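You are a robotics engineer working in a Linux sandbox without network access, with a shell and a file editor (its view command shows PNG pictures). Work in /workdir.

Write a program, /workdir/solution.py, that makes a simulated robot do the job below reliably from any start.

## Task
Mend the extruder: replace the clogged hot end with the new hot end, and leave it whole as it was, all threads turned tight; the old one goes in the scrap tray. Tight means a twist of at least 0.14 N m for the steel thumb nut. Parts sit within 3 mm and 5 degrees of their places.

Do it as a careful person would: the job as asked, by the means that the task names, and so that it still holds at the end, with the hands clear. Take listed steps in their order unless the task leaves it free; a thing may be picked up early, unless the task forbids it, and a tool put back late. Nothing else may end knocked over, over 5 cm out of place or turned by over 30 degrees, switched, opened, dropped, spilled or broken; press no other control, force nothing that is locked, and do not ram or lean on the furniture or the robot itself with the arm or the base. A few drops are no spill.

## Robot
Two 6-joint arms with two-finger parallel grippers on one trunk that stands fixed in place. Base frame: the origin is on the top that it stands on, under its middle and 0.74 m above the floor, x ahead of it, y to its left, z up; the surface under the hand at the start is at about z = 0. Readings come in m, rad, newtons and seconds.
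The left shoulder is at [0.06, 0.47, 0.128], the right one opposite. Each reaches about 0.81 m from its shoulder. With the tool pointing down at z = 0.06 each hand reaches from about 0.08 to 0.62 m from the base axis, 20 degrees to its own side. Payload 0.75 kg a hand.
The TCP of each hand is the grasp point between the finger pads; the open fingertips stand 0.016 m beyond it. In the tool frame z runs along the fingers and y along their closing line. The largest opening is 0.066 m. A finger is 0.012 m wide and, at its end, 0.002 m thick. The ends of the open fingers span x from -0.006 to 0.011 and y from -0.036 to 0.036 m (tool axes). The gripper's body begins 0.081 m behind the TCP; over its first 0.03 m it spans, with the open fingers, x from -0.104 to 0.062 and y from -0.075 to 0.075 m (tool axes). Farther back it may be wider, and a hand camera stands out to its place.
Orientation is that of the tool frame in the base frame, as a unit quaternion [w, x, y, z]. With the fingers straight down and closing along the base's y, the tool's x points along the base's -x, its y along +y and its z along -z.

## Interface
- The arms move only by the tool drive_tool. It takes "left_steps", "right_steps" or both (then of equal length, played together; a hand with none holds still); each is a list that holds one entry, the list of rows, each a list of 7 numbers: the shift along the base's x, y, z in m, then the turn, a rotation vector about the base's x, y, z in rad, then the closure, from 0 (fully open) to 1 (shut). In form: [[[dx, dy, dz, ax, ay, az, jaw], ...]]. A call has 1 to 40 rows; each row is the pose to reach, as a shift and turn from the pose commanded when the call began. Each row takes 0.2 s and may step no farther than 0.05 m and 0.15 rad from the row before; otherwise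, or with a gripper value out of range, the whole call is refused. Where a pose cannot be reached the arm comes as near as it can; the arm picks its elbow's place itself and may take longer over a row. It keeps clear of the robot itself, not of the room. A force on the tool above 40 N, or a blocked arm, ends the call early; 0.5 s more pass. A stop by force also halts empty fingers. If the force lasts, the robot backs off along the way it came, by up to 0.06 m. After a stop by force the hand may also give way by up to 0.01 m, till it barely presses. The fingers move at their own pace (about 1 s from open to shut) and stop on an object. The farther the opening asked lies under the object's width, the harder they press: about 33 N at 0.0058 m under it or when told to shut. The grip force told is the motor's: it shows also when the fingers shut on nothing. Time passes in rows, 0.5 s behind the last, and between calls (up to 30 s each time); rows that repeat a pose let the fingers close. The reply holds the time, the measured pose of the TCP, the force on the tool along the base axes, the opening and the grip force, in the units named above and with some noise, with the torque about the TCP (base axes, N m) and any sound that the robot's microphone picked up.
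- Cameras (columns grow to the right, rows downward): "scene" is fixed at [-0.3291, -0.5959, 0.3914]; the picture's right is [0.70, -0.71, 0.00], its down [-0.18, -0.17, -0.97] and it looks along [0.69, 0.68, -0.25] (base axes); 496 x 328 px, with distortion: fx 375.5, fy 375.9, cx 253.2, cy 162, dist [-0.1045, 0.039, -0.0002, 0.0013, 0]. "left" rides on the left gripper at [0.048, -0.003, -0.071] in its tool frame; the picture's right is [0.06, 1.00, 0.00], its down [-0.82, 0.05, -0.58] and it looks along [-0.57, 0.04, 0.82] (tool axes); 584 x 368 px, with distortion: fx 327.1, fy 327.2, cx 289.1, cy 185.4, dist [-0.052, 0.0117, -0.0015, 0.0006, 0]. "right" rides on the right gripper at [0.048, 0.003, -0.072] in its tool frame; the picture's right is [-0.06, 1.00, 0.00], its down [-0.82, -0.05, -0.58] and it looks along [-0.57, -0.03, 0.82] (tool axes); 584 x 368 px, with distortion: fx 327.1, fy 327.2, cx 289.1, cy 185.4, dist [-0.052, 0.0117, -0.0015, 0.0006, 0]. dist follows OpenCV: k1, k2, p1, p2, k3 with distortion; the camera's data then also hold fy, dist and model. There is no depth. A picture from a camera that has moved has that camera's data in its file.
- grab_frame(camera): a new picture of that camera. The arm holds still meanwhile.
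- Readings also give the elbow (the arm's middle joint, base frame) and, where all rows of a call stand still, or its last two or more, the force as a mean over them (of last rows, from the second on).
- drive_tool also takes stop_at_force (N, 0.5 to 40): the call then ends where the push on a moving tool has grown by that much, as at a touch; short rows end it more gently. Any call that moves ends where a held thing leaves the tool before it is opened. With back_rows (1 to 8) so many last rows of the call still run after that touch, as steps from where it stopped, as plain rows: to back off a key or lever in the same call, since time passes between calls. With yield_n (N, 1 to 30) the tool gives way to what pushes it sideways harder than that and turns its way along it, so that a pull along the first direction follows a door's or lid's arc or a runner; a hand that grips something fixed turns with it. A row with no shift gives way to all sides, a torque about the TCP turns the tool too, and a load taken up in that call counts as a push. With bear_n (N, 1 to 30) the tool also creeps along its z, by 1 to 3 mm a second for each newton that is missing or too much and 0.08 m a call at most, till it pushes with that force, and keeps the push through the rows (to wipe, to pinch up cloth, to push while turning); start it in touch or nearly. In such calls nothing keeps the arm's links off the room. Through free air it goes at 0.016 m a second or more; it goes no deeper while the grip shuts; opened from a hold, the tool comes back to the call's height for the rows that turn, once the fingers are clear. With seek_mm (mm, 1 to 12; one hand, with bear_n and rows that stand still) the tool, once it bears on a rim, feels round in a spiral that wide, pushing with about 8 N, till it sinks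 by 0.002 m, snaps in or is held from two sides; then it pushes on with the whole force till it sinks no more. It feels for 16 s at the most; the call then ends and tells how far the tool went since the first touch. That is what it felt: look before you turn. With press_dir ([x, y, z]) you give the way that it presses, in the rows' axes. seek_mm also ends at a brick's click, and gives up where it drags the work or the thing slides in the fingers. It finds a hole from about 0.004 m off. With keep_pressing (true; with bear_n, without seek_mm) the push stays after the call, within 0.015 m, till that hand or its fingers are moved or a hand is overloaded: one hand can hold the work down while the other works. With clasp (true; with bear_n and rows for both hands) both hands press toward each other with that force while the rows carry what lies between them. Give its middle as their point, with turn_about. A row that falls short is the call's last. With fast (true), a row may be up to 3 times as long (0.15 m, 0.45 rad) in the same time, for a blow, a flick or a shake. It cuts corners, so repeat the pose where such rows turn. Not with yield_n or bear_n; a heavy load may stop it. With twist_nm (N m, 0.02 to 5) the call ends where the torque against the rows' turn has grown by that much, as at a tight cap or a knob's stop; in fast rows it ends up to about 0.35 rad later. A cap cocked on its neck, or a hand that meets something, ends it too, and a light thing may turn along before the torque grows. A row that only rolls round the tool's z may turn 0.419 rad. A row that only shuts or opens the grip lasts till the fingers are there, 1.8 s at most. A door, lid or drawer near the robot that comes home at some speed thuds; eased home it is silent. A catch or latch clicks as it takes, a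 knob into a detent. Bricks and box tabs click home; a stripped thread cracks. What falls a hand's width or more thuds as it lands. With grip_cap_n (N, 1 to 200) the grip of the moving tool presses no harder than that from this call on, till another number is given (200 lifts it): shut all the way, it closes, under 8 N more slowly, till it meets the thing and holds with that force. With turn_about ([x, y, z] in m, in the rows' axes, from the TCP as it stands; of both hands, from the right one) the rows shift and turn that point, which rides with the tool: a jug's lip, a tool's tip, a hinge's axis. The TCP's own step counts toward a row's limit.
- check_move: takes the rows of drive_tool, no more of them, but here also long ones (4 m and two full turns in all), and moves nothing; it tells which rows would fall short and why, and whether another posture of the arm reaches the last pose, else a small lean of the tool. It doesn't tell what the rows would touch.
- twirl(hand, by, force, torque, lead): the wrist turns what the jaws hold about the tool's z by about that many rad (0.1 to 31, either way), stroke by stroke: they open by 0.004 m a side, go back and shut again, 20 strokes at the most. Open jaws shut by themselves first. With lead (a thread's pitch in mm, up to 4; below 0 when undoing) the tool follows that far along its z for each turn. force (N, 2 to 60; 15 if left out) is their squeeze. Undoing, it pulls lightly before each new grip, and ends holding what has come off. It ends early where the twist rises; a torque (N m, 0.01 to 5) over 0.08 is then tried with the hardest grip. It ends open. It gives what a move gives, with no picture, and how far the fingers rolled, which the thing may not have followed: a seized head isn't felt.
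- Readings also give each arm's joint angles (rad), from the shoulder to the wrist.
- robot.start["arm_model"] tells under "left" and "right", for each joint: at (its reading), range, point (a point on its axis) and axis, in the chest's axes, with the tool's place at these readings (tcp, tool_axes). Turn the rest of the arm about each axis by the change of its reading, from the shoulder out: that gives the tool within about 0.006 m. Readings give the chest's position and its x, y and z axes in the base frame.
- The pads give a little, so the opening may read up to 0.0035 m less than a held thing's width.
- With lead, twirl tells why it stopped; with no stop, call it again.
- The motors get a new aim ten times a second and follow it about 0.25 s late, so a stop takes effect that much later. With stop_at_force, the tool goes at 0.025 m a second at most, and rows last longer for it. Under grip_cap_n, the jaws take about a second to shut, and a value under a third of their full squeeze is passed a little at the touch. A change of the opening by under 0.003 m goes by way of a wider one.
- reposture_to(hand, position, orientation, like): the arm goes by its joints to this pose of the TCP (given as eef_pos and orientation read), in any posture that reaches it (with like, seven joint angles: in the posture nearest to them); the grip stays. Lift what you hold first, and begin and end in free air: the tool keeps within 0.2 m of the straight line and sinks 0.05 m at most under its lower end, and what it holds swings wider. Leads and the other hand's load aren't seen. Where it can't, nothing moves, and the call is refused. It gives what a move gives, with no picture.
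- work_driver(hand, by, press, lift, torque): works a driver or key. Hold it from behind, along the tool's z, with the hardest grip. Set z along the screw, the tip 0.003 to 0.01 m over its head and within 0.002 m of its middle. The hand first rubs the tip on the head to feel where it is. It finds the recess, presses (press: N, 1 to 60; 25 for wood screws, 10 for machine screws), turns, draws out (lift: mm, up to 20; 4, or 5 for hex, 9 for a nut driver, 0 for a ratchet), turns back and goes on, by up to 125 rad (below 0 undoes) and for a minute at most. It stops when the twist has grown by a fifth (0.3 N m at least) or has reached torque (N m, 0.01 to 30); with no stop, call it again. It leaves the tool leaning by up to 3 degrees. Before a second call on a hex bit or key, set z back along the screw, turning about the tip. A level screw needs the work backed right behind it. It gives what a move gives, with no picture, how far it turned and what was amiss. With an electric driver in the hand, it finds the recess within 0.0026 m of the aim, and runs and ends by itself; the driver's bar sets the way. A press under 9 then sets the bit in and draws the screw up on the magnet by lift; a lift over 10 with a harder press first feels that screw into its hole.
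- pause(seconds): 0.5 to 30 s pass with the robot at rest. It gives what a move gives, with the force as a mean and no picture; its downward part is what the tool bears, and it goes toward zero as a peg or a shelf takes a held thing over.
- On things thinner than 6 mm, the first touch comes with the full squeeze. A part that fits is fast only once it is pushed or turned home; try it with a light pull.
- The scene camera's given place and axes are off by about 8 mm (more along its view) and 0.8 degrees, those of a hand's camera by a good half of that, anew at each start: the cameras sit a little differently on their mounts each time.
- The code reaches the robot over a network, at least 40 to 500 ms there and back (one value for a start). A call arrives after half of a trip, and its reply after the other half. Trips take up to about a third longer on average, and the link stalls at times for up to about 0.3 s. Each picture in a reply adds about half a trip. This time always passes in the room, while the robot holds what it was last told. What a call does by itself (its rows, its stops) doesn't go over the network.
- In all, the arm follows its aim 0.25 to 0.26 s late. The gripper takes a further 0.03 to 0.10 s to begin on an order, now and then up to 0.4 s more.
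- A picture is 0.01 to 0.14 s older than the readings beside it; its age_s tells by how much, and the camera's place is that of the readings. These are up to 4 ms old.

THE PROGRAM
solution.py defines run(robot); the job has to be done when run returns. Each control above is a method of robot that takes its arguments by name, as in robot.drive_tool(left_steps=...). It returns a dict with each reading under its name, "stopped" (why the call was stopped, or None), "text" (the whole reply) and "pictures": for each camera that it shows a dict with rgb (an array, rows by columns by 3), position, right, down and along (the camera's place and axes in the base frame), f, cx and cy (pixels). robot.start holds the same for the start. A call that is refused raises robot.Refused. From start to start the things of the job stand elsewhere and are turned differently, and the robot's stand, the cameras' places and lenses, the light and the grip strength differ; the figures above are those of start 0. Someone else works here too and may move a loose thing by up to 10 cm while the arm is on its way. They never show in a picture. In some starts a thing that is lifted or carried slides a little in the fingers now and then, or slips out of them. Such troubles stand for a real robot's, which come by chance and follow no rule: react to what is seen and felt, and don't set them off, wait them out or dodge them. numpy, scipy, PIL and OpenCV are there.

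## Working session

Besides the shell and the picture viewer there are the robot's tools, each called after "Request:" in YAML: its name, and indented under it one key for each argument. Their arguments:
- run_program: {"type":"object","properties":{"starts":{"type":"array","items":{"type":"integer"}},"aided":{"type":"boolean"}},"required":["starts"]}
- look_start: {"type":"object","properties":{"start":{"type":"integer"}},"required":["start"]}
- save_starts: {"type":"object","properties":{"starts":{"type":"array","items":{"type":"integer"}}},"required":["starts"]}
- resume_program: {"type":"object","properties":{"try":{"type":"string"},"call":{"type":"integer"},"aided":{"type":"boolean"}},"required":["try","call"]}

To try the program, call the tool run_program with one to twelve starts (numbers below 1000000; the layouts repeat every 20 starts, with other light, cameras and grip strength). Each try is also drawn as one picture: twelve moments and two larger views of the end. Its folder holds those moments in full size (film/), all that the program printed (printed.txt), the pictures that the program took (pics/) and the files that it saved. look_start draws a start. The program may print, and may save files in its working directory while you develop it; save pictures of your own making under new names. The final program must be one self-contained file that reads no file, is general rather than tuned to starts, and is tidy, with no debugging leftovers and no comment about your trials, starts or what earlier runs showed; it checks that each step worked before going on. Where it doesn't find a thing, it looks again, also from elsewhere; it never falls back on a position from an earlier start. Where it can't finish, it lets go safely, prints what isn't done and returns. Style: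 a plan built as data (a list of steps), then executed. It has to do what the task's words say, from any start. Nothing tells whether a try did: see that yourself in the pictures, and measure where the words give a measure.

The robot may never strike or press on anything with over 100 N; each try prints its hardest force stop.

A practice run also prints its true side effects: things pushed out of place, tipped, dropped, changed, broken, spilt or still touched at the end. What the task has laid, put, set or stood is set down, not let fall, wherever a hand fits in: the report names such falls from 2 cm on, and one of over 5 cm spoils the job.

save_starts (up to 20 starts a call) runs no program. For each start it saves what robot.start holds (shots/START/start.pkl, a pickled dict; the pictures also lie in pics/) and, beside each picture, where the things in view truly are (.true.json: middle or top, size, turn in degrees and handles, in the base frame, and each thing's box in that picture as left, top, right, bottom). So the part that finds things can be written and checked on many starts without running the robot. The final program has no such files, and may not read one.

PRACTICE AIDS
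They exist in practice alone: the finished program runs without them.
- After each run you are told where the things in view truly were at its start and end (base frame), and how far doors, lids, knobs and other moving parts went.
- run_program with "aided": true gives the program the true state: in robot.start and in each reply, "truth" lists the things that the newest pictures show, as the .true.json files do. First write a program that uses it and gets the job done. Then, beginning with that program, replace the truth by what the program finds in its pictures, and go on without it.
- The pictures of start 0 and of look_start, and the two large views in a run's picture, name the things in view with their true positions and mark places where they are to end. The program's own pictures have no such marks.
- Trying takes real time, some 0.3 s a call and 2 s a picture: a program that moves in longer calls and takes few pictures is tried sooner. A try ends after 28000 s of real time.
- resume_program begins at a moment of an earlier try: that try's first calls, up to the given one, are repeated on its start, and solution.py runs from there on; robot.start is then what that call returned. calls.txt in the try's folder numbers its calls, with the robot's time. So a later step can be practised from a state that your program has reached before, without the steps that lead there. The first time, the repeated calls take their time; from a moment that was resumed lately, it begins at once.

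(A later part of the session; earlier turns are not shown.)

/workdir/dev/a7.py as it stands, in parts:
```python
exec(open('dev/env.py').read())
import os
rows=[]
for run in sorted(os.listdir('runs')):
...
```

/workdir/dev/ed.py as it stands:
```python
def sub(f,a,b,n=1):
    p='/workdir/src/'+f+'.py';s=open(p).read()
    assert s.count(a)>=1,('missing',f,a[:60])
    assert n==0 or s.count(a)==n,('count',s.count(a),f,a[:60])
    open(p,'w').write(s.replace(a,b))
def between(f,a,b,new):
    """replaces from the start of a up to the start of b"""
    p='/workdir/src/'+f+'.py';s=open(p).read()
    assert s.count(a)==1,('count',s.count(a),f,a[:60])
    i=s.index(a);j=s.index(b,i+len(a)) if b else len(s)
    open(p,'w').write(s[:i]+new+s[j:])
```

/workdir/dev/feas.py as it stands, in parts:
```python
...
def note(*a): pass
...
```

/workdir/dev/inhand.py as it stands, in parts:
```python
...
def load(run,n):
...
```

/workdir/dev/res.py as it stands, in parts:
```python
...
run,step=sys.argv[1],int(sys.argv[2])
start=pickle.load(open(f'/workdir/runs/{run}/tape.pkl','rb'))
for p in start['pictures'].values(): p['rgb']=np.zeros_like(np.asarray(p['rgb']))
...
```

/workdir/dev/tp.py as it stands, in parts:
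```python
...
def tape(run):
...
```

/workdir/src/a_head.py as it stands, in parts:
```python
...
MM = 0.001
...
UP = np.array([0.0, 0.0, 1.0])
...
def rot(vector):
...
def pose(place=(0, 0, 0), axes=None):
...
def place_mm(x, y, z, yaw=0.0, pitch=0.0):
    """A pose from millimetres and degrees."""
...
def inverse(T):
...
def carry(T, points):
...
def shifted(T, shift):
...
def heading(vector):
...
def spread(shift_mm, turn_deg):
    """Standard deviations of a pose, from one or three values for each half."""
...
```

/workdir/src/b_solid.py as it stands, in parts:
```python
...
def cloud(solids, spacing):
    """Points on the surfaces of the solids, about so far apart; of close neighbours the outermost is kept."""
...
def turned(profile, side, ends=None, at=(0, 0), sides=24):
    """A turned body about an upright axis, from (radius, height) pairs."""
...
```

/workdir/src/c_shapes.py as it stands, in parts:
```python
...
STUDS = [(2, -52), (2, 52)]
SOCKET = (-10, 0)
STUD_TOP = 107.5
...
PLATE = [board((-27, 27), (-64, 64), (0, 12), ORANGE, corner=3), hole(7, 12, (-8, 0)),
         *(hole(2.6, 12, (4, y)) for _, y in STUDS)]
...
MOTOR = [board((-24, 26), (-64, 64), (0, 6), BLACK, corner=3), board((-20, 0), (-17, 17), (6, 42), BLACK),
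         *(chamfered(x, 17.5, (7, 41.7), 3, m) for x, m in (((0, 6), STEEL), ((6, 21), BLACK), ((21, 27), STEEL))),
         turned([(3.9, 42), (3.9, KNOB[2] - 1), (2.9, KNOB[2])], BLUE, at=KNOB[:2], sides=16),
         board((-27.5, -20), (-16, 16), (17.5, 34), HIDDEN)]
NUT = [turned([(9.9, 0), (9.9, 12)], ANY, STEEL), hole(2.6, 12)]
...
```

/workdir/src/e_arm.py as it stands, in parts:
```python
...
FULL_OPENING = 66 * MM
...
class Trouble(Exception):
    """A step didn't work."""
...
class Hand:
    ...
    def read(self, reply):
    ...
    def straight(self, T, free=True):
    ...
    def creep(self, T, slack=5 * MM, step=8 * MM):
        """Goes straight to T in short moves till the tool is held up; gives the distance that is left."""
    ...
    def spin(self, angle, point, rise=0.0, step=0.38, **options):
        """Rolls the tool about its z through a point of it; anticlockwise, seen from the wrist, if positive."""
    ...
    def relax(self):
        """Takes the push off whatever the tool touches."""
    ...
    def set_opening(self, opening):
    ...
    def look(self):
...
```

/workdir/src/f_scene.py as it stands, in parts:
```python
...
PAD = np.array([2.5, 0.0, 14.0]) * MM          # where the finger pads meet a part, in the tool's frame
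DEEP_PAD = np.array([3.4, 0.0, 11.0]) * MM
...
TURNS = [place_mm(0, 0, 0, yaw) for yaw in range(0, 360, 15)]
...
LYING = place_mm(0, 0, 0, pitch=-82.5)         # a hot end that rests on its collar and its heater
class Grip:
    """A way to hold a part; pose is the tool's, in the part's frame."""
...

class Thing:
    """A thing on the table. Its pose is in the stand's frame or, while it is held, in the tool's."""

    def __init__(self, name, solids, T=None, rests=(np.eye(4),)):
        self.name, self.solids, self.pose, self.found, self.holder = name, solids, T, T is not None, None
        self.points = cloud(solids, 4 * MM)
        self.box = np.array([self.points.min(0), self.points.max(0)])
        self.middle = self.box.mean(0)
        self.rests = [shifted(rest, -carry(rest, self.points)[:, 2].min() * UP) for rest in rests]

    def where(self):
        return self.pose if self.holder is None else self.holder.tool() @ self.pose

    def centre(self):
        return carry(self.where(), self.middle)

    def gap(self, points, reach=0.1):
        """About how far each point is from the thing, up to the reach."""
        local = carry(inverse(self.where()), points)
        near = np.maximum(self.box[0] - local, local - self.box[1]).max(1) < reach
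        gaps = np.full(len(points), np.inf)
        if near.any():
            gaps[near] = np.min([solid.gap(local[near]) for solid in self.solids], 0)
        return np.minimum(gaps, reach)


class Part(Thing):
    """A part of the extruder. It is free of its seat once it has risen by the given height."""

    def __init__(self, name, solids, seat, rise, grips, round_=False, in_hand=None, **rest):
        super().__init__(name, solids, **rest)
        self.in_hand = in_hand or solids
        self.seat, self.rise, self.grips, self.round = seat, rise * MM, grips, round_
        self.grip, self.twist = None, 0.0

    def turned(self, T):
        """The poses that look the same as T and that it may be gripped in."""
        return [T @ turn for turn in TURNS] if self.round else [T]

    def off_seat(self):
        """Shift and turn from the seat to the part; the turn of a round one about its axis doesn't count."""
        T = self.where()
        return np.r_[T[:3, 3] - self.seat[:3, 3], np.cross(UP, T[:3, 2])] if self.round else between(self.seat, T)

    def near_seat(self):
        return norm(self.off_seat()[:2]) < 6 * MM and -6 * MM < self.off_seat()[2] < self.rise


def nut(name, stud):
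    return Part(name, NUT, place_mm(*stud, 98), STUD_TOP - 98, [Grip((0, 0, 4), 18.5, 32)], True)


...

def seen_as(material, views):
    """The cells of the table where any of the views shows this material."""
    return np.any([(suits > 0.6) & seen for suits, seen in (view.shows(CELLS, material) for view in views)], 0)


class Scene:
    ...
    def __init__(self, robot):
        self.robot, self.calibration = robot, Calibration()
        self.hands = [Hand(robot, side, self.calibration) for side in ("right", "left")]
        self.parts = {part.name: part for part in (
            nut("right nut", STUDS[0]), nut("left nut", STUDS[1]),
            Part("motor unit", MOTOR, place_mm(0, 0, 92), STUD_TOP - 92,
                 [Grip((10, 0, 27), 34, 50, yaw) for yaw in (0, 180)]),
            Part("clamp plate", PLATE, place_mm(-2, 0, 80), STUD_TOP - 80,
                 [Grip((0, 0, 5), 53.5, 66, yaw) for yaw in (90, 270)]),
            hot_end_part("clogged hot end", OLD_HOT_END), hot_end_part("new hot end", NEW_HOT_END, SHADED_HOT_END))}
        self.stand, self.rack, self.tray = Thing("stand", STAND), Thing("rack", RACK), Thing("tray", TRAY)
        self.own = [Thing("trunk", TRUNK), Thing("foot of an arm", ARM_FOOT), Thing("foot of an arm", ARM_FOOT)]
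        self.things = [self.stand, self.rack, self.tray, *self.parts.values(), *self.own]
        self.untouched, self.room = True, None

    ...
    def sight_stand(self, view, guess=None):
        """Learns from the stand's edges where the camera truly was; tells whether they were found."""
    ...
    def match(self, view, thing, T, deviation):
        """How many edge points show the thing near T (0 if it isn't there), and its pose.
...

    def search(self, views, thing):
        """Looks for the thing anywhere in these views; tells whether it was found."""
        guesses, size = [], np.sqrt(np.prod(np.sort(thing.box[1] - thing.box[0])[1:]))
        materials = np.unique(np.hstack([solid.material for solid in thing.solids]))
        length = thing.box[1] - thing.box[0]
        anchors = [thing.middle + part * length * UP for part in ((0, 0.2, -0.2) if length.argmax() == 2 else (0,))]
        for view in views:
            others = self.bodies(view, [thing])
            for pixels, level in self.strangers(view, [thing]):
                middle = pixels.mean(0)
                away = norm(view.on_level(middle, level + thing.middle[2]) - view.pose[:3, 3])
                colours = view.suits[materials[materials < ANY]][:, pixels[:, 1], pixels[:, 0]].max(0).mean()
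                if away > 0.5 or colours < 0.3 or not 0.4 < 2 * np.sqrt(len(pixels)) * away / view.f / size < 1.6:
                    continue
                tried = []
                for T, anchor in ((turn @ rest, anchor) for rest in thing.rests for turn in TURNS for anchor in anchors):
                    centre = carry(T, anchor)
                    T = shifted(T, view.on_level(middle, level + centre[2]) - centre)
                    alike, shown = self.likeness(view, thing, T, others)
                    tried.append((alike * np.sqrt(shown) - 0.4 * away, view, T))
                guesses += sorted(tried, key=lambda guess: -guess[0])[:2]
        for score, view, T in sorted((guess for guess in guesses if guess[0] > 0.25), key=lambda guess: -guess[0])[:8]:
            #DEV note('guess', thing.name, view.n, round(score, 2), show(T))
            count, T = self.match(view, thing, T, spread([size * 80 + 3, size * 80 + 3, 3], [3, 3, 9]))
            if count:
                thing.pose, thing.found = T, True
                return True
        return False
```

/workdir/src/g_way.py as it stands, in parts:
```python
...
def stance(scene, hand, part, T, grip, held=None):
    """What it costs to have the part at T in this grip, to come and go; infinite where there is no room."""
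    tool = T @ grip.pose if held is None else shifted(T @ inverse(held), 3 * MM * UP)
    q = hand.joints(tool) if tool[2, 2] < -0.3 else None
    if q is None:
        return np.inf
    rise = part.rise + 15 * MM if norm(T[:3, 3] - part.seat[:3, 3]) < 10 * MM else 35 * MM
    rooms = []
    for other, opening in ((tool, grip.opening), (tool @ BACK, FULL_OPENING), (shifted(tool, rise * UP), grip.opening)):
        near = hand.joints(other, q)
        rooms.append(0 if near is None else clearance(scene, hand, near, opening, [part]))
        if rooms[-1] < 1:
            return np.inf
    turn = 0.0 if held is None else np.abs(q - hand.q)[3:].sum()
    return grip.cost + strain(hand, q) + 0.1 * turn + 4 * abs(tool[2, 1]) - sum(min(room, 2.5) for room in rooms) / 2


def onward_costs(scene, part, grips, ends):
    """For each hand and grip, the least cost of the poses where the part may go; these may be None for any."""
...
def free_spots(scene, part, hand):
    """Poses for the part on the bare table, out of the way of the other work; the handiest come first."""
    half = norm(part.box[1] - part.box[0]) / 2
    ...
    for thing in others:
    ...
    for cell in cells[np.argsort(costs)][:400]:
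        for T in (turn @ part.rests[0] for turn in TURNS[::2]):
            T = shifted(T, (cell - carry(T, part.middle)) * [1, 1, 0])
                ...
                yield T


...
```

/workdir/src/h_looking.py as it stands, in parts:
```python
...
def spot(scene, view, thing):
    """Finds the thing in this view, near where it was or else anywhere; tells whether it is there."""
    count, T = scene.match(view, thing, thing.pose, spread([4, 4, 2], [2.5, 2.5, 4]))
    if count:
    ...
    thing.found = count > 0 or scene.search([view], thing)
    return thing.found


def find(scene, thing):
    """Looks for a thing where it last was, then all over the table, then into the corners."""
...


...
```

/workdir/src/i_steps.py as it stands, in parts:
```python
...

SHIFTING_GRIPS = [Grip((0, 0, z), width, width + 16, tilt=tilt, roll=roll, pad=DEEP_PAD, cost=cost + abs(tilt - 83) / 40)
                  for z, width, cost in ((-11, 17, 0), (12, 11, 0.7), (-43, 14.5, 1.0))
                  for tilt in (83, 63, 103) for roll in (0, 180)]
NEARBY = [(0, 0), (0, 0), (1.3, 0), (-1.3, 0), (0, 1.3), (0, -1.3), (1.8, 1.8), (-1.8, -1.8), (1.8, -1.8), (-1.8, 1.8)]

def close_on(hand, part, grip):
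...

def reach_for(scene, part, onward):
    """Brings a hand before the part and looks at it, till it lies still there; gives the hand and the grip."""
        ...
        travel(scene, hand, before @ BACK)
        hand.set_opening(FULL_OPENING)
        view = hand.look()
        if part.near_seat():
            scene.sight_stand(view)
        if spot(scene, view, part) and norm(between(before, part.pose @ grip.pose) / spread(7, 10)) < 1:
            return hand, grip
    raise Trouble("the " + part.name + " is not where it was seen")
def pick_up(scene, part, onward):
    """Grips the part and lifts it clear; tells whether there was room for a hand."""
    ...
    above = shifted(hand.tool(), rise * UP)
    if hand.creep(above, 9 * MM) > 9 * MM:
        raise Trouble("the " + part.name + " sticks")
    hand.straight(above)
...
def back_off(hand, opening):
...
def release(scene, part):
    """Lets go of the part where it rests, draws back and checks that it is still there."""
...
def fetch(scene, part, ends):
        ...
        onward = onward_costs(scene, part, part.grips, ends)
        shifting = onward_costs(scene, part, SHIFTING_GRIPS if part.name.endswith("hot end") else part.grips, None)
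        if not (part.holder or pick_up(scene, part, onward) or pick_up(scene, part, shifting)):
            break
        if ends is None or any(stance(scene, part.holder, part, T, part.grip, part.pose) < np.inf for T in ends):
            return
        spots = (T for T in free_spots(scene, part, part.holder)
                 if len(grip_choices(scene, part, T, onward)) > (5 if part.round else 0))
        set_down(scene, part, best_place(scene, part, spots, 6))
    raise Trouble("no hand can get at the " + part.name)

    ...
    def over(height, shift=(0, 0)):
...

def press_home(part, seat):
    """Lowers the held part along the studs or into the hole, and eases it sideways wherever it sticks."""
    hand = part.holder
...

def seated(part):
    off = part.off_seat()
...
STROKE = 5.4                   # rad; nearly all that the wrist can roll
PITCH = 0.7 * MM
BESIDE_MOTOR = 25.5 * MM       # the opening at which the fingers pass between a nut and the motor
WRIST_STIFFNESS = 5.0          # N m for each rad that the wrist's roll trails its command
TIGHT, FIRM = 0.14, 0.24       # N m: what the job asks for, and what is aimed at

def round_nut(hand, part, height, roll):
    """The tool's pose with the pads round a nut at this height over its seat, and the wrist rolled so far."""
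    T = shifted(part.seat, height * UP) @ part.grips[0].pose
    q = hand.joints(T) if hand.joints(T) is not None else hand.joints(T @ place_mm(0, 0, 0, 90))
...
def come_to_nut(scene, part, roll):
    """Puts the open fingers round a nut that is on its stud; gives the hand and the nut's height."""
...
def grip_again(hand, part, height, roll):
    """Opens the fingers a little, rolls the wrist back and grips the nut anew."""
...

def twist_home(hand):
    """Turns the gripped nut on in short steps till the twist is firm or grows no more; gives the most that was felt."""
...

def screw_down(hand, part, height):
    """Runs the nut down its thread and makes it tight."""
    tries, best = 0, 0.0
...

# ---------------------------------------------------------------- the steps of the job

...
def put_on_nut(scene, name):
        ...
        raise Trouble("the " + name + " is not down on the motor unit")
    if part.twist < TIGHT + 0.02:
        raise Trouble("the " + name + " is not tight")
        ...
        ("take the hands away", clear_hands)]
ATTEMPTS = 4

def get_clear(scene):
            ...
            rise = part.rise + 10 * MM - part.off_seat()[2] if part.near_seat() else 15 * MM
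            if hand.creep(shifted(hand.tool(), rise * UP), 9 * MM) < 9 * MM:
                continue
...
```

```bash
cd /workdir && cat > /tmp/a.py <<'E'
import re,glob
for f in sorted(glob.glob('runs/019*/log.txt')):
    L=open(f).read().split('\n');step=''
    for i,l in enumerate(L):
        if l.startswith('====='): step=l[6:34]
        m=re.match(r' #(\d+) \S+ drive . 2 .* w (\S+) (\S+)',l)
        if m and float(m[3])>20 and 'creep' in L[i+2]:
            z=[];j=i+2
            while 'creep' in L[j]:
                z.append(float(L[j].split('[')[1].split()[2]));j+=2
            print(f[5:16],step,m[1],m[2],z)
E
python /tmp/a.py | cut -c1-150
```

```text
019_start20 take off the motor unit 216 233 0.0344 [2.24, 4.49, 3.71]
019_start20 take off the clamp plate 249 262 0.0533 [2.5, 1.99, 1.58, 1.28, 1.78]
019_start20 lay the clogged hot end in t 297 0.0105 [3.62, 2.73, 4.45, 3.66, 4.56, 4.26, 4.18, 4.29, 3.79]
019_start20 put in the new hot end 324 336 0.0109 [0.51, 0.21, 0.03]
019_start20 put in the new hot end 324 389 0.0109 [2.46, 3.6, 2.03, 2.98, 10.26]
019_start20 put in the new hot end 324 418 0.0109 [7.11, 14.32]
019_start20 put in the new hot end 324 443 0.0109 [7.0, 13.6]
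019_start27 take off the motor unit 200 216 0.0343 [2.13, 3.16, 2.19]
019_start27 take off the clamp plate 234 250 0.0534 [0.7, -0.8, 0.8, 1.4, 1.5]
019_start27 lay the clogged hot end in t 286 0.0105 [-1.39, -1.38, -0.97, 2.04, -0.65, -1.14, -0.33, -0.32, -0.8]
019_start27 put in the new hot end 311 330 0.0109 [-0.07, -0.54, -1.02]
019_start27 put on the clamp plate 364 378 0.0534 [1.13, 1.76, 2.09]
019_start27 put on the motor unit 409 421 0.0343 [0.43, 0.76, 0.99]
019_start27 screw on the right nut 445 460 0.0187 [-0.97, -0.24, -0.41]
019_start29 take off the motor unit 199 212 0.0345 [0.05, 3.69, 2.74]
019_start29 take off the clamp plate 228 240 0.0535 [1.6, 0.28, 2.39, 1.18, 0.38]
019_start29 lay the clogged hot end in t 273 0.0105 [0.72, -0.39, 1.71, 1.49, 0.29, 0.45, -0.67, -0.96, -0.11]
019_start29 put in the new hot end 296 312 0.0107 [-1.3, 0.16, -2.45]
019_start29 put on the clamp plate 353 366 0.0535 [1.23, 1.55, 1.6]
019_start29 put on the motor unit 396 431 0.0345 [2.55, 1.47, 2.08]
019_start29 put on the motor unit 396 467 0.0345 [0.03, 0.15, 1.39]
019_start29 put on the motor unit 396 503 0.0345 [-1.37, -0.56, -0.41]
019_start32 take off the motor unit 201 215 0.0346 [1.84, 3.49, 3.95]
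019_start32 take off the clamp plate 231 244 0.0534 [2.82, 3.11, 2.83, 2.95, 2.04]
019_start32 lay the clogged hot end in t 278 0.0106 [-0.78, 0.38, 0.02, -0.3, -0.43, 0.21, 1.02, -0.18, -0.33]
019_start32 put in the new hot end 305 318 0.0107 [0.4, 0.23, 0.59]
019_start32 put in the new hot end 305 365 0.0109 [0.42, 0.73, 2.35, 0.83, 1.53, 1.13, 1.27, 1.71, 2.38]
019_start32 put in the new hot end 305 414 0.0109 [0.16, -0.49, 0.54, 1.46, 1.82, 1.36, 2.25, 2.72, 0.92]
019_start32 put in the new hot end 305 468 0.0109 [-1.02, 1.02, -0.17, 0.28, 0.6, -0.22, -0.23, -0.85, -0.28]
019_start33 take off the motor unit 197 212 0.0346 [2.16, 4.71, 2.72]
019_start33 take off the clamp plate 228 241 0.0535 [1.31, 1.29, 1.29, 1.29, 1.49]
019_start33 lay the clogged hot end in t 276 0.0108 [3.85, 2.44, 3.2, 4.15, 4.62, 3.71, 3.88, 3.56, 5.4]
019_start33 put in the new hot end 305 324 0.0108 [-2.28, -1.01, -2.06]
019_start33 put on the clamp plate 360 371 0.0535 [-1.31, -2.01, -2.58]
019_start33 put on the motor unit 401 413 0.0346 [-0.6, -0.28, -0.14]
019_start33 screw on the right nut 436 450 0.0187 [-1.72, -2.37, -1.86]
019_start33 screw on the left nut 566 579 0.0185 [0.04, 0.05, -0.03]
019_start36 take off the motor unit 189 201 0.0346 [1.42, 3.36, 4.78]
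019_start36 take off the clamp plate 217 229 0.0535 [1.21, 2.41, 1.42, 3.42, 2.73]
019_start36 lay the clogged hot end in t 267 0.0107 [4.04, 5.27, 4.75, 8.52, 2.24, 5.36, 5.51, 4.55, 4.04]
019_start36 put in the new hot end 293 310 0.0167 [0.34, 1.19, 0.73]
019_start36 put in the new hot end 293 338 0.0107 [0.58, -0.13, 0.43]
019_start36 put in the new hot end 293 391 0.0107 [3.51, 2.55, 1.87, 2.99, 1.32, 2.25, 2.87, 2.1, 1.83]
019_start36 put in the new hot end 293 452 0.0107 [0.43, 0.85, -0.32, 1.11, 0.63, 0.06, -0.51, 1.11, 0.35]
019_start36 put in the new hot end 293 508 0.0106 [0.82, 1.46, -0.11, 0.11, 0.14, -0.73, -0.5, -0.96, 0.46]
```

```bash
cd /workdir && cat > /tmp/e.py <<'E'
import sys;sys.path.insert(0,'dev')
from ed import *
between('f_scene','class Thing:','    def where(self):','''class Thing:
    """A thing on the table. Its pose is in the stand's frame or, while it is held, in the tool's.

    It lies on the table as in rest, and it looks nearly the same when it is turned into its twin.
    """

    def __init__(self, name, solids, T=None, rest=np.eye(4), twin=None):
        self.name, self.solids, self.pose, self.found, self.holder = name, solids, T, T is not None, None
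        self.points = cloud(solids, 4 * MM)
        self.box = np.array([self.points.min(0), self.points.max(0)])
        self.middle, self.twin = self.box.mean(0), twin
        self.rest = shifted(rest, -carry(rest, self.points)[:, 2].min() * UP)

    def guesses(self):
        """Where to look for it: poses with their deviations, the likeliest first."""
        poses = [self.pose] if self.twin is None else [self.pose, self.pose @ self.twin]
        return [(T, spread([4, 4, 1.5], [2, 2, 4])) for T in poses]

''')
between('f_scene','class Part(Thing):','    def turned(self, T):','''class Part(Thing):
    """A part of the extruder. It is free of its seat once it has risen by the given height.

    It can be put on in its grips; the spare grips serve to get it out of a tight spot.
    """

    def __init__(self, name, solids, seat, rise, grips, spare_grips, round_=False, in_hand=None, **more):
        super().__init__(name, solids, **more)
        self.in_hand, self.seat, self.rise, self.round = in_hand or solids, seat, rise * MM, round_
        self.grips, self.spare_grips, self.grip, self.twist = grips, spare_grips, None, 0.0

    def guesses(self):
        if not self.near_seat():
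            return super().guesses()
        level = pose(max(self.off_seat()[2], 0.0) * UP, rot(self.round * heading(self.pose[:3, 0]) * UP))
        return [(self.seat @ level, spread([0.6, 0.6, 3], 1))] + super().guesses()[:1]

''')
between('f_scene','def nut(name, stud):','def seen_as','''def leaning(point, width, opening, yaws):
    return [Grip(point, width, opening, yaw, tilt, cost=abs(tilt) / 15) for yaw in yaws for tilt in (0, -18, 18, -35, 35)]


def nut_part(name, stud):
    return Part(name, NUT, place_mm(*stud, 98), STUD_TOP - 98, [Grip((0, 0, 4), 18.5, 32)],
                leaning((0, 0, 7), 18.5, 30, [0]), True)


def motor_part(name):
    return Part(name, MOTOR, place_mm(0, 0, 92), STUD_TOP - 92, [Grip((10, 0, 27), 34, 50, yaw) for yaw in (0, 180)],
                leaning((10, 0, 31), 34, 48, (0, 180)), twin=place_mm(2, 0, 0, 180))


def plate_part(name):
    return Part(name, PLATE, place_mm(-2, 0, 80), STUD_TOP - 80, [Grip((0, 0, 5), 53.5, 66, yaw) for yaw in (90, 270)],
                leaning((0, 0, 7.5), 53.5, 66, (90, 270)), twin=place_mm(0, 0, 0, 180))


def hot_end_part(name, solids, in_hand=None):
    grips = [Grip((0, 0, 14.5), 11, 21, tilt=tilt, pad=DEEP_PAD, cost=abs(tilt - 60) / 10) for tilt in (65, 57, 49)]
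    spare = [Grip((0, 0, z), width, width + 16, tilt=tilt, roll=roll, pad=DEEP_PAD, cost=cost + abs(tilt - 83) / 40)
             for z, width, cost in ((-11, 17, 0), (12, 11, 0.7), (-43, 14.5, 1.0))
             for tilt in (83, 63, 103) for roll in (0, 180)]
    return Part(name, solids, place_mm(*SOCKET, 80), 59.5, grips, spare, True, in_hand, rest=LYING)


''')
between('f_scene','            nut("right nut", STUDS[0])','            hot_end_part("clogged','''            nut_part("right nut", STUDS[0]), nut_part("left nut", STUDS[1]), motor_part("motor unit"), plate_part("clamp plate"),
''')
sub('f_scene','((turn @ rest, anchor) for rest in thing.rests for turn in TURNS for anchor in anchors)','((turn @ thing.rest, anchor) for turn in TURNS for anchor in anchors)')
sub('f_scene','''    def search(self, views, thing):''','''    def locate(self, view, thing):
        """Finds the thing near where it was; tells whether it is there."""
        best = 0
        for guess, deviation in thing.guesses():
            count, T = self.match(view, thing, guess, deviation)
            if count > best * (1.25 if thing.near_seat() else 1.0):
                best, thing.pose = count, T
        return best > 0

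    def search(self, views, thing):''')
sub('f_scene','''                thing.pose, thing.found = T, True
                return True''','''                thing.pose, thing.found = T, True
                if thing.twin is not None:
                    self.locate(view, thing)
                return True''')
sub('f_scene','''    def centre(self):''','''    def near_seat(self):
        return False

    def centre(self):''')
sub('g_way','part.rests[0]','part.rest',2)
sub('g_way','''    tool = T @ grip.pose if held is None''','''    T = shifted(T, -min(carry(T, part.points)[:, 2].min(), 0.0) * UP)
    tool = T @ grip.pose if held is None''')
between('h_looking','    count, T = scene.match(view, thing, thing.pose, spread([4, 4, 2]','    return thing.found','''    thing.found = scene.locate(view, thing) or scene.search([view], thing)
''')
between('i_steps','SHIFTING_GRIPS = ','NEARBY =','')
sub('i_steps','''def reach_for(scene, part, onward):''','''def slide_to(hand, T, enough):
    """Moves the held part up or down its seat toward the tool's pose T, and eases it sideways wherever it sticks.

    Tells whether it came near enough.
    """
    back = np.sign(hand.tool()[2, 3] - T[2, 3]) * MM
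    for shift in NEARBY[1:] * 2:
        goal = shifted(T, 1.5 * MM * np.r_[shift, 0])
        if any(shift):
            hand.straight(shifted(goal, (hand.tool()[2, 3] + back - goal[2, 3]) * UP), free=False)
        if hand.creep(goal, 8.5 * MM, 5 * MM) < enough:
            return True
        #DEV note('sticks', shift)
    return False


def reach_for(scene, part, onward):''')
sub('i_steps','''    if hand.creep(above, 9 * MM) > 9 * MM:
        raise Trouble("the " + part.name + " sticks")''','''    if not slide_to(hand, above, 8 * MM):
        slide_to(hand, shifted(T, -9 * MM * UP), 12.5 * MM)
        release(scene, part)
        raise Trouble("the " + part.name + " sticks")''')
between('i_steps','        shifting = onward_costs(','        spots = (T for T','''        if not (part.holder or pick_up(scene, part, onward)
                or pick_up(scene, part, onward_costs(scene, part, part.spare_grips, None))):
            part.found = False
            break
        if ends is None or part.grip in part.grips and any(
                stance(scene, part.holder, part, T, part.grip, part.pose) < np.inf for T in ends):
            return
''')
between('i_steps','def press_home(part, seat):','def seated(part):','')
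sub('i_steps','''        press_home(part, seat)
''','''        if not slide_to(part.holder, shifted(seat, -9 * MM * UP) @ inverse(part.pose), 12.5 * MM):
            raise Trouble("the " + name + " sticks above its seat")
''')
sub('i_steps','''    view = hand.look()
    if not (scene.sight_stand(view) and spot(scene, view, part) and part.near_seat()):''','''    if not (check_on(scene, hand, part) and part.near_seat()):''')
sub('i_steps','''    hand.set_opening(FULL_OPENING)
    if not (check_on(scene, hand, part) and part.near_seat()):''','''    if not (check_on(scene, hand, part) and part.near_seat()):''')
sub('i_steps','''    hand.set_opening(FULL_OPENING)
    view = hand.look()
    if not (scene.sight_stand(view) and spot(scene, view, part) and seated(part)):''','''    if not (check_on(scene, hand, part) and seated(part)):''')
sub('i_steps','''        hand.set_opening(FULL_OPENING)
        view = hand.look()
        if part.near_seat():
            scene.sight_stand(view)
        if spot(scene, view, part) and norm''','''        if check_on(scene, hand, part) and norm''')
sub('i_steps','''    hand.set_opening(FULL_OPENING)
    view = hand.look()
    if part.near_seat():
        scene.sight_stand(view)
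    if not spot(scene, view, part):
        find(scene, part)''','''    if not check_on(scene, hand, part):
        find(scene, part)''')
sub('h_looking','''def find(scene, thing):''','''def check_on(scene, hand, part):
    """Looks at the part that lies before this hand; tells whether it is there."""
    hand.set_opening(FULL_OPENING)
    view = hand.look()
    if part.near_seat():
        scene.sight_stand(view)
    return spot(scene, view, part)


def find(scene, thing):''')
sub('i_steps','''            if hand.creep(shifted(hand.tool(), rise * UP), 9 * MM) < 9 * MM:''','''            if slide_to(hand, shifted(hand.tool(), rise * UP), 8 * MM):''')
sub('i_steps','ATTEMPTS = 4','ATTEMPTS = 6')
E
python /tmp/e.py && grep -n "rests\|SHIFTING" src/*.py dev/feas.py dev/env.py dev/inhand.py; python dev/res.py 019_start33 13 dev/x_nut.py
```

```text
src/f_scene.py:10:LYING = place_mm(0, 0, 0, pitch=-82.5)         # a hot end that rests on its collar and its heater
src/i_steps.py:80:    """Lets go of the part where it rests, draws back and checks that it is still there."""
dev/feas.py:16:        t=th['new hot end'];T=place_mm(0,0,0,t['yaw']+90)@p.rests[0];p.pose=shifted(T,carry(B,t['centre'])*[1,1,0]-carry(T,p.middle)*[1,1,0]+(t['centre'][2]-.011)*UP);p.found=True
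dev/feas.py:39:        if not pick(sc,p,on) and not pick(sc,p,onward_costs(sc,p,SHIFTING_GRIPS if p.name.endswith('hot end') else p.grips,None)): raise Trouble('no hand '+p.name)
resume 019_start33 at call 566
```

Request:
resume_program:
  try: "019_start33"
  call: 566

```text
start 33: the program ran to its end; ended at 1430 s after 110 calls; force stops 0; side effects: none; picture: runs/021_start33/film.png
truly, at the start (base frame, m): new hot end middle [0.195, -0.082, 0.011], turned -41.0 degrees; clamp plate middle [0.298, -0.09, 0.086], turned -90.0 degrees; motor unit middle [0.3, -0.09, 0.117], turned -90.0 degrees; steel thumb nut middle [0.302, -0.038, 0.104], turned -90.0 degrees; steel thumb nut middle [0.302, -0.142, 0.104], turned -90.0 degrees; scrap top [0.298, 0.129, 0.004], turned -108.0 degrees; extruder leaflet middle [0.476, -0.193, 0.133], turned -84.0 degrees; scrap tray middle [0.298, 0.129, 0.018], turned -108.0 degrees
truly, at the end (base frame, m): clamp plate middle [0.297, -0.09, 0.086], turned -90.0 degrees; motor unit middle [0.299, -0.09, 0.117], turned -90.0 degrees; steel thumb nut middle [0.08, -0.151, 0.006], turned -175.0 degrees; steel thumb nut middle [0.302, -0.142, 0.104], turned -163.0 degrees; clogged hot end middle [0.296, 0.106, 0.015], turned -15.0 degrees; scrap top [0.299, 0.128, 0.004], turned -108.0 degrees; extruder leaflet middle [0.476, -0.193, 0.133], turned -84.0 degrees; scrap tray middle [0.299, 0.128, 0.018], turned -108.0 degrees
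trouble 673 exp the right arm stopped: out of reach
Stopped, because the right arm stopped: out of reach. Not done: exp.
```

```bash
cd /workdir && grep "PROBE\|FAST\|match\|stand" runs/021_start33/log.txt | sed 's/np.float64//g; s/[()]//g' | cut -c1-420; tail -8 runs/021_start33/log.txt | cut -c1-400
```

```text
stand right [-0.34 -0.16  0.    0.07 -0.05 -0.01] sd [0.17 0.26 0.56 0.22 0.28 0.22] 0.44 71
match right nut 568 [-0.17 -0.03 -0.69  0.09 -0.01 -0.01] sd [0.26 0.27 0.79 0.87 0.92 0.99] share 0.94 65 alike 0.93
match right nut 568 [-0.32 -0.16 -0.28  0.14  0.26  0.38] sd [0.34 0.33 0.88 1.34 1.6  3.35] share 0.79 68 alike 0.91
PROBE 1 slack -0.016 [-0.135, -0.167, -0.15, -0.137, -0.13, -0.154, -0.105, -0.085, -0.095, -0.101, -0.135, -0.106, -0.165, -0.136]
PROBE -1 slack 0.009 [0.119, 0.081, 0.094, 0.086, 0.139, 0.14, 0.177, 0.222, 0.237, 0.203, 0.203, 0.214, 0.208, 0.132, 0.171, 0.125, 0.146, 0.089, 0.15, 0.163, 0.185, 0.243, 0.234, 0.261, 0.233, 0.246, 0.249, 0.222, 0.162, 0.19, 0.15, 0.134, 0.176, 0.206, 0.218, 0.258, 0.269, 0.312, 0.298, 0.292]
FAST 0.38 0.14 STOP turned 0.04
FAST 0.38 0.18 STOP turned 0.09
FAST 0.38 0.22 STOP turned 0.12
FAST 0.38 0.26 STOP turned 1.17
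FAST 0.38 0.3 STOP turned 1.51
 #671 1415s drive r 8 {'twist_nm': 0.3} F [1.9, 8.1, 3.9] Tz -1.35 w 0.0135 33.0 stopped in row 6 (right hand): the torque grew by the amount asked; the commanded pose is now the measured one ['stopped in row 6 (right hand): the torque grew by the amount asked; the commanded pose is now the measured one']
FAST 0.38 0.3 STOP turned 1.51
 #672 1416s drive r 1  F [2.1, 7.1, 0.8] Tz -1.27 w 0.0133 33.1  
 #673 1418s drive r 2  F [-2.7, -3.9, 3.8] Tz 0.01 w 0.0239 0.0  ["right hand out of reach, approached as far as the arm can: row 1 (row 1: the arm can't take that pose from this posture; short by 0.0 m and 0.14 rad)"]
TROUBLE exp the right arm stopped: out of reach
 #674 1419s drive r 1  F [1.0, 3.1, 2.6] Tz 0.02 w 0.0247 0.0  
 #675 1422s drive r 9  F [1.7, 2.2, 0.9] Tz 0.01 w 0.0252 0.1  
 #676 1430s drive r 35  F [-2.1, -0.5, -2.0] Tz -0.03 w 0.0252 0.0  
```

```bash
cd /workdir && awk '/FAST 0.38 0.22/,/#672/' runs/021_start33/log.txt | grep -v settle | cut -c1-130; cat > dev/x_nut.py <<'E'
def fast(hand,part,limits,step=0.38,angle=0.76):
    for lim in limits:
        grip_again(hand,part,0.0,-STROKE/2);q0=hand.q[5]
        done=hand.spin(-angle,PAD,step=step,twist_nm=lim)
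        note('FAST',step,lim,'ran through' if done else 'STOP','turned',round(hand.q[5]-q0,2),hand.opening)
        hand.relax()
def exp(scene):
    part=scene.parts['right nut']
    hand,h=come_to_nut(scene,part,-STROKE/2)
    for lim in (0.02,0.04,0.06):
        q0=hand.q[5];done=hand.spin(-0.76,PAD,twist_nm=lim);note('AIR',lim,done,round(hand.q[5]-q0,2))
    fast(hand,part,(0.2,0.2,0.2))
    back_off(hand,BESIDE_MOTOR)
PLAN=[('exp',exp)];ATTEMPTS=1
E
python dev/res.py 019_start33 13 dev/x_nut.py
```

```text
FAST 0.38 0.22 STOP turned 0.12
 #658 1393s drive r 1  F [0.4, -0.8, -1.0] Tz 0.07 w 0.0187 33.3  
 #659 1394s drive r 2  F [2.4, 3.2, 0.1] Tz 0.01 w 0.0257 0.1  
 #660 1395s drive r 1  F [0.4, 1.1, -1.3] Tz 0.0 w 0.0257 0.1  
 #661 1397s drive r 4  F [0.1, 0.1, -1.5] Tz -0.01 w 0.0257 0.0  
 #662 1399s drive r 4  F [0.2, -0.1, -0.7] Tz 0.02 w 0.0257 0.0  
 #663 1400s drive r 2  F [-1.4, -1.2, -0.1] Tz -0.01 w 0.0185 33.2  
 #664 1403s drive r 8 {'twist_nm': 0.26} F [0.3, 0.6, 3.7] Tz -0.2 w 0.0184 32.9 stopped in row 5 (right hand): the torque grew by
FAST 0.38 0.26 STOP turned 1.17
 #665 1404s drive r 1  F [1.8, 0.5, 0.7] Tz 0.03 w 0.0184 33.1  
 #666 1405s drive r 2  F [-3.5, -5.6, -0.4] Tz 0.19 w 0.0241 0.0  
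 #667 1407s drive r 4  F [-0.5, -2.3, -0.5] Tz 0.01 w 0.0256 0.3  
 #668 1409s drive r 4  F [1.5, 0.2, -1.4] Tz 0.01 w 0.0254 0.1  
 #669 1411s drive r 4  F [-1.5, -2.5, -1.4] Tz 0.02 w 0.0254 0.0  
 #670 1412s drive r 2  F [-1.5, -1.6, -0.6] Tz -0.01 w 0.0185 32.6  
 #671 1415s drive r 8 {'twist_nm': 0.3} F [1.9, 8.1, 3.9] Tz -1.35 w 0.0135 33.0 stopped in row 6 (right hand): the torque grew by
FAST 0.38 0.3 STOP turned 1.51
 #672 1416s drive r 1  F [2.1, 7.1, 0.8] Tz -1.27 w 0.0133 33.1  
resume 019_start33 at call 566
```

Request:
resume_program:
  try: "019_start33"
  call: 566

```text
start 33: the program ran to its end; ended at 1323 s after 32 calls; force stops 0; side effects: none; picture: runs/022_start33/film.png
truly, at the start (base frame, m): new hot end middle [0.195, -0.082, 0.011], turned -41.0 degrees; clamp plate middle [0.298, -0.09, 0.086], turned -90.0 degrees; motor unit middle [0.3, -0.09, 0.117], turned -90.0 degrees; steel thumb nut middle [0.302, -0.038, 0.104], turned -90.0 degrees; steel thumb nut middle [0.302, -0.142, 0.104], turned -90.0 degrees; scrap top [0.298, 0.129, 0.004], turned -108.0 degrees; extruder leaflet middle [0.476, -0.193, 0.133], turned -84.0 degrees; scrap tray middle [0.298, 0.129, 0.018], turned -108.0 degrees
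truly, at the end (base frame, m): clamp plate middle [0.297, -0.09, 0.086], turned -90.0 degrees; motor unit middle [0.299, -0.09, 0.117], turned -90.0 degrees; steel thumb nut middle [0.08, -0.151, 0.006], turned -175.0 degrees; steel thumb nut middle [0.302, -0.142, 0.104], turned -151.0 degrees; clogged hot end middle [0.296, 0.106, 0.015], turned -15.0 degrees; scrap top [0.299, 0.128, 0.004], turned -108.0 degrees; extruder leaflet middle [0.476, -0.193, 0.133], turned -84.0 degrees; scrap tray middle [0.299, 0.128, 0.018], turned -108.0 degrees
The extruder is mended.
```

```bash
cd /workdir && grep "PROBE\|FAST\|AIR" runs/022_start33/log.txt | sed 's/np.float64//g; s/[()]//g' | cut -c1-420; grep "twist_nm" runs/022_start33/log.txt | cut -c1-100
```

```text
AIR 0.02 True 0.77
AIR 0.04 True 0.77
AIR 0.06 True 0.76
FAST 0.38 0.2 STOP turned 0.41 0.0185
FAST 0.38 0.2 STOP turned 0.43 0.0185
FAST 0.38 0.2 STOP turned 0.47 0.0185
 #577 1289s drive r 3 {'twist_nm': 0.02} F [-1.0, -0.5, -1.0] Tz 0.03 w 0.0256 0.0  
 #578 1290s drive r 3 {'twist_nm': 0.04} F [-3.7, -6.4, -0.3] Tz -0.02 w 0.0256 0.1  
 #579 1292s drive r 3 {'twist_nm': 0.06} F [-4.0, -5.3, -1.2] Tz -0.02 w 0.0256 0.0  
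 #583 1299s drive r 3 {'twist_nm': 0.2} F [0.2, -0.5, -0.2] Tz -0.18 w 0.0185 33.0 stopped in row 3 
 #589 1308s drive r 3 {'twist_nm': 0.2} F [0.7, 0.9, -0.1] Tz -0.12 w 0.0185 33.1 stopped in row 3 (
 #595 1318s drive r 3 {'twist_nm': 0.2} F [-0.1, 0.5, 0.0] Tz -0.15 w 0.0185 33.3 stopped in row 3 (
```

```bash
cd /workdir && cat > /tmp/e.py <<'E'
import sys;sys.path.insert(0,'dev')
from ed import *
between('i_steps','WRIST_STIFFNESS =','\n\ndef round_nut','''SNUG = 0.11                    # N m; a twist that tells that the nut is down
FIRM = (0.24, 0.22, 0.2, 0.18, 0.16)    # N m; the job asks for 0.14, and the most that the fingers can give is taken
''')
between('i_steps','def twist_home(hand):','# ---------------------------------------------------------------- the steps','''def turn_till(hand, part, height, angle, twist, step=0.38):
    """Grips the nut anew and turns it on by up to this angle; tells whether it resisted with this twist."""
    grip_again(hand, part, height, -STROKE / 2)
    resisted = not hand.spin(-angle, PAD, -PITCH * angle / (2 * np.pi) * (height > 0), step, twist_nm=twist)
    #DEV note('turn', part.name, angle, twist, resisted, round(hand.q[5] + STROKE / 2, 2), hand.opening)
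    hand.relax()
    return resisted and hand.opening > part.grips[0].width - 1.2 * MM


def screw_down(hand, part, height):
    """Runs the nut down its thread and makes it tight; tells whether a firm twist was reached twice over."""
    part.pose = part.seat
    for twist in FIRM:
        for _ in range(12):
            if turn_till(hand, part, height, STROKE, SNUG):
                break
            height = max(height - PITCH * STROKE / (2 * np.pi), 0.0)
        else:
            return False
        height = 0.0
        if turn_till(hand, part, height, 1.0, twist) and turn_till(hand, part, height, 1.0, twist, 0.2):
            #DEV note('tightened', part.name, twist)
            return True
    return False


''')
sub('i_steps','''    screw_down(hand, part, height)
''','''    tight = screw_down(hand, part, height)
''')
sub('i_steps','    if part.twist < TIGHT + 0.02:','    if not tight:')
sub('f_scene','self.grips, self.spare_grips, self.grip, self.twist = grips, spare_grips, None, 0.0','self.grips, self.spare_grips, self.grip = grips, spare_grips, None')
E
python /tmp/e.py && python dev/res.py 019_start33 12
```

```text
resume 019_start33 at call 436
```

Request:
resume_program:
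  try: "019_start33"
  call: 436

```text
start 33: the program ran to its end; ended at 1487 s after 212 calls; force stops 0; side effects: none; picture: runs/023_start33/film.png
truly, at the start (base frame, m): new hot end middle [0.195, -0.082, 0.011], turned -41.0 degrees; clamp plate middle [0.298, -0.09, 0.086], turned -90.0 degrees; motor unit middle [0.3, -0.09, 0.117], turned -90.0 degrees; steel thumb nut middle [0.302, -0.038, 0.104], turned -90.0 degrees; steel thumb nut middle [0.302, -0.142, 0.104], turned -90.0 degrees; scrap top [0.298, 0.129, 0.004], turned -108.0 degrees; extruder leaflet middle [0.476, -0.193, 0.133], turned -84.0 degrees; scrap tray middle [0.298, 0.129, 0.018], turned -108.0 degrees
truly, at the end (base frame, m): clamp plate middle [0.297, -0.09, 0.086], turned -90.0 degrees; motor unit middle [0.3, -0.089, 0.117], turned -90.0 degrees; steel thumb nut middle [0.302, -0.038, 0.104], turned 52.0 degrees; steel thumb nut middle [0.302, -0.142, 0.104], turned -145.0 degrees; clogged hot end middle [0.296, 0.106, 0.015], turned -15.0 degrees; scrap top [0.299, 0.128, 0.004], turned -108.0 degrees; extruder leaflet middle [0.476, -0.193, 0.133], turned -84.0 degrees; scrap tray middle [0.299, 0.128, 0.018], turned -108.0 degrees
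The extruder is mended.
```

```bash
cd /workdir && grep "=====\|^turn\|tightened\|TROUBLE\|off seat\|match.*nut" runs/023_start33/log.txt | cut -c1-170
```

```text
===== screw on the right nut 436
match right nut 439 [-0.09 -0.05 -0.01  0.04  0.01 -0.14] sd [0.5  0.38 1.23 1.88 1.85 3.82] share 0.67 44 alike 0.65
match right nut 457 [0.04 0.19 0.31 0.1  0.22 0.02] sd [0.97 0.25 1.18 1.4  1.82 1.9 ] share 0.90 55 alike 0.66
match right nut 457 [-0.77  0.17  1.2   0.04  5.21  0.1 ] sd [1.01 0.25 1.2  1.5  2.   1.93] share 0.90 53 alike 0.68
match right nut 457 [ 0.8   0.24 -0.51  0.27 -4.97  0.02] sd [0.98 0.26 1.22 1.39 1.78 1.91] share 0.90 55 alike 0.64
match right nut 460 [ 0.1   0.01 -0.38  0.18 -0.94 -0.01] sd [0.89 0.24 1.09 1.45 1.78 1.91] share 0.81 61 alike 0.97
match right nut 460 [-1.06 -0.09  0.8   0.05  2.93 -0.  ] sd [0.59 0.2  0.75 1.41 1.42 1.93] share 0.86 65 alike 0.97
match right nut 460 [ 0.85  0.09 -1.17  0.29 -5.86  0.03] sd [0.92 0.24 1.14 1.45 1.84 1.93] share 0.79 60 alike 0.96
match right nut 462 [ 0.1   0.03 -0.05 -0.03  0.27 -0.05] sd [0.88 0.24 1.06 1.41 1.73 1.91] share 0.80 61 alike 0.97
match right nut 462 [-1.07 -0.07  1.1  -0.06  4.3  -0.05] sd [0.62 0.21 0.77 1.36 1.45 1.93] share 0.92 70 alike 0.98
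match right nut 462 [ 0.89  0.09 -0.89  0.18 -4.69  0.02] sd [0.75 0.24 0.94 1.39 1.5  1.91] share 0.81 62 alike 0.97
turn right nut 5.4 0.11 False 5.39 0.0187
turn right nut 5.4 0.11 False 5.39 0.0185
turn right nut 5.4 0.11 False 5.4 0.0185
turn right nut 5.4 0.11 False 5.4 0.0185
turn right nut 5.4 0.11 False 5.4 0.0184
turn right nut 5.4 0.11 False 5.41 0.0185
turn right nut 5.4 0.11 True 2.77 0.0187
turn right nut 1.0 0.24 True 0.74 0.0185
turn right nut 1.0 0.24 True 0.3 0.0185
tightened right nut 0.24
match right nut 542 [ 0.21 -0.32 -0.21  0.11  0.18 -0.  ] sd [0.37 0.15 0.92 0.94 0.9  0.99] share 0.72 53 alike 0.99
match right nut 542 [ 0.31 -0.33  0.03  0.12  0.19 -0.32] sd [0.47 0.2  1.01 1.7  1.61 3.4 ] share 0.74 56 alike 0.97
off seat right nut [ 0.19 -0.31 -0.21  0.11  0.18 -0.  ]
===== screw on the left nut 542
match left nut 545 [ 0.13  0.32 -0.21  0.06  0.05 -0.04] sd [0.35 0.41 1.09 1.71 1.85 3.6 ] share 0.91 61 alike 0.67
match left nut 562 [ 0.29  0.23  0.29  0.12  0.09 -0.04] sd [0.97 0.26 1.28 1.51 1.95 1.92] share 0.95 55 alike 0.63
match left nut 562 [-0.56  0.13  1.27 -0.04  4.66 -0.01] sd [0.96 0.25 1.23 1.54 2.11 1.92] share 0.90 52 alike 0.67
match left nut 562 [ 0.96  0.33 -0.49  0.33 -5.01  0.07] sd [0.94 0.26 1.26 1.49 1.86 1.92] share 0.95 56 alike 0.64
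match left nut 565 [-0.25  0.08  0.09 -0.21 -1.39 -0.  ] sd [0.71 0.23 0.95 1.47 1.59 1.94] share 0.78 56 alike 0.91
match left nut 565 [-1.05 -0.1   0.82  0.28  2.61  0.06] sd [0.4  0.2  0.71 1.4  1.07 1.94] share 0.89 63 alike 0.90
match left nut 565 [ 1.06  0.12 -1.38  0.03 -4.58  0.07] sd [0.62 0.2  0.88 1.54 1.48 1.94] share 0.74 59 alike 0.91
match left nut 569 [-0.14 -0.03  0.15 -0.08 -0.5   0.01] sd [0.59 0.21 0.82 1.43 1.36 1.93] share 0.83 58 alike 0.87
match left nut 569 [-0.82 -0.18  0.76  0.3   3.78  0.03] sd [0.47 0.21 0.73 1.51 1.3  1.95] share 0.93 64 alike 0.87
match left nut 569 [ 0.79  0.01 -0.84  0.23 -4.57  0.01] sd [0.74 0.22 1.02 1.58 1.69 1.95] share 0.76 56 alike 0.90
turn left nut 5.4 0.11 False 5.39 0.0185
turn left nut 5.4 0.11 False 5.39 0.0187
turn left nut 5.4 0.11 False 5.39 0.0187
turn left nut 5.4 0.11 False 5.39 0.0187
turn left nut 5.4 0.11 False 5.39 0.0185
turn left nut 5.4 0.11 False 5.39 0.0187
turn left nut 5.4 0.11 True 1.2 0.0185
turn left nut 1.0 0.24 True 0.65 0.0187
turn left nut 1.0 0.24 True 0.15 0.0185
tightened left nut 0.24
match left nut 646 [ 0.36 -0.3   0.01  0.06  0.19  0.02] sd [0.32 0.19 0.85 0.94 0.91 0.99] share 0.78 62 alike 0.95
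match left nut 646 [ 0.44 -0.28  0.21  0.09  0.19  0.42] sd [0.41 0.26 0.94 1.68 1.61 3.32] share 0.77 61 alike 0.96
off seat left nut [ 0.34 -0.3   0.01  0.06  0.19 -0.  ]
===== take the hands away 646
```

```bash
cd /workdir && python - <<'E'
s=open('dev/res.py').read()
s=s.replace("start=pickle.load(open(f'/workdir/runs/{run}/tape.pkl','rb'))","import os\nstart=pickle.load(open(f'/workdir/runs/{os.environ.get(\"FIRST\",run)}/tape.pkl','rb'))")
open('dev/res.py','w').write(s)
E
cat > dev/x_nut.py <<'E'
def exp(scene):
  for name in ('right nut','left nut'):
    part=scene.parts[name]
    hand,h=come_to_nut(scene,part,-STROKE/2)
    close_on(hand,part,part.grips[0]);out=[];hits=0
    for _ in range(40):
        hand.spin(-0.012 if out and out[-1]>0.12 else -0.03,PAD);out.append(float(round(5*(hand.aim[5]-hand.q[5]),3)))
        hits+=out[-1]>0.16
        if hits==3: break
    note('PROBE',out);hand.relax()
    back_off(hand,BESIDE_MOTOR)
PLAN=[('exp',exp)];ATTEMPTS=1
E
FIRST=019_start33 python dev/res.py 023_start33 2 dev/x_nut.py; tail -2 runs/023_start33/calls.txt
```

```text
resume 023_start33 at call 646
647 1482.5 s drive_tool
648 1486.4 s drive_tool
```

Request:
resume_program:
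  try: "023_start33"
  call: 646

```text
start 33: the program ran to its end; ended at 1594 s after 82 calls; force stops 0; side effects: none; picture: runs/024_start33/film.png
truly, at the start (base frame, m): new hot end middle [0.195, -0.082, 0.011], turned -41.0 degrees; clamp plate middle [0.298, -0.09, 0.086], turned -90.0 degrees; motor unit middle [0.3, -0.09, 0.117], turned -90.0 degrees; steel thumb nut middle [0.302, -0.038, 0.104], turned -90.0 degrees; steel thumb nut middle [0.302, -0.142, 0.104], turned -90.0 degrees; scrap top [0.298, 0.129, 0.004], turned -108.0 degrees; extruder leaflet middle [0.476, -0.193, 0.133], turned -84.0 degrees; scrap tray middle [0.298, 0.129, 0.018], turned -108.0 degrees
truly, at the end (base frame, m): clamp plate middle [0.297, -0.09, 0.086], turned -90.0 degrees; motor unit middle [0.3, -0.089, 0.117], turned -90.0 degrees; steel thumb nut middle [0.302, -0.038, 0.104], turned 49.0 degrees; steel thumb nut middle [0.302, -0.142, 0.104], turned -158.0 degrees; clogged hot end middle [0.296, 0.106, 0.015], turned -15.0 degrees; scrap top [0.299, 0.128, 0.004], turned -108.0 degrees; scrap tray middle [0.299, 0.128, 0.018], turned -108.0 degrees; extruder leaflet middle [0.476, -0.193, 0.133], turned -84.0 degrees
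The extruder is mended.
```

```bash
cd /workdir && grep "PROBE\|TROUBLE" runs/024_start33/log.txt | cut -c1-400
```

```text
PROBE [0.143, 0.122, 0.14, 0.097, 0.114, 0.103, 0.094, 0.084, 0.093, 0.106, 0.116, 0.136, 0.14, 0.144, 0.154, 0.119, 0.149, 0.132, 0.152, 0.152, 0.138, 0.139, 0.143, 0.152, 0.158, 0.145, 0.156, 0.156, 0.161, 0.171, 0.131, 0.135, 0.155, 0.13, 0.137, 0.14, 0.16, 0.149, 0.143, 0.122]
PROBE [0.105, 0.125, 0.112, 0.146, 0.129, 0.139, 0.149, 0.154, 0.173, 0.147, 0.166, 0.153, 0.185]
```

```bash
cd /workdir && cat > dev/x_nut.py <<'E'
def exp(scene):
  for name in ('right nut','left nut'):
    part=scene.parts[name]
    hand,h=come_to_nut(scene,part,STROKE/2)
    close_on(hand,part,part.grips[0]);out=[];q0=hand.q[5]
    for _ in range(45):
        hand.spin(0.02 if len(out)<15 else 0.05,PAD);out.append(float(round(5*(hand.aim[5]-hand.q[5]),3)))
        if len(out)>8 and max(map(abs,out[-6:]))<0.03: break
    note('PROBE',round(hand.q[5]-q0,2),out);hand.relax()
    back_off(hand,BESIDE_MOTOR)
PLAN=[('exp',exp)];ATTEMPTS=1
E
FIRST=019_start33 python dev/res.py 023_start33 2 dev/x_nut.py
```

```text
resume 023_start33 at call 646
```

Request:
resume_program:
  try: "023_start33"
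  call: 646

```text
start 33: the program ran to its end; ended at 1638 s after 116 calls; force stops 0; side effects: none; picture: runs/025_start33/film.png
truly, at the start (base frame, m): new hot end middle [0.195, -0.082, 0.011], turned -41.0 degrees; clamp plate middle [0.298, -0.09, 0.086], turned -90.0 degrees; motor unit middle [0.3, -0.09, 0.117], turned -90.0 degrees; steel thumb nut middle [0.302, -0.038, 0.104], turned -90.0 degrees; steel thumb nut middle [0.302, -0.142, 0.104], turned -90.0 degrees; scrap top [0.298, 0.129, 0.004], turned -108.0 degrees; extruder leaflet middle [0.476, -0.193, 0.133], turned -84.0 degrees; scrap tray middle [0.298, 0.129, 0.018], turned -108.0 degrees
truly, at the end (base frame, m): clamp plate middle [0.297, -0.09, 0.086], turned -90.0 degrees; motor unit middle [0.3, -0.089, 0.117], turned -90.0 degrees; steel thumb nut middle [0.302, -0.038, 0.104], turned 145.0 degrees; steel thumb nut middle [0.302, -0.142, 0.104], turned -42.0 degrees; clogged hot end middle [0.296, 0.106, 0.015], turned -15.0 degrees; scrap top [0.299, 0.128, 0.004], turned -108.0 degrees; scrap tray middle [0.299, 0.128, 0.018], turned -108.0 degrees; extruder leaflet middle [0.476, -0.193, 0.133], turned -84.0 degrees
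The extruder is mended.
```

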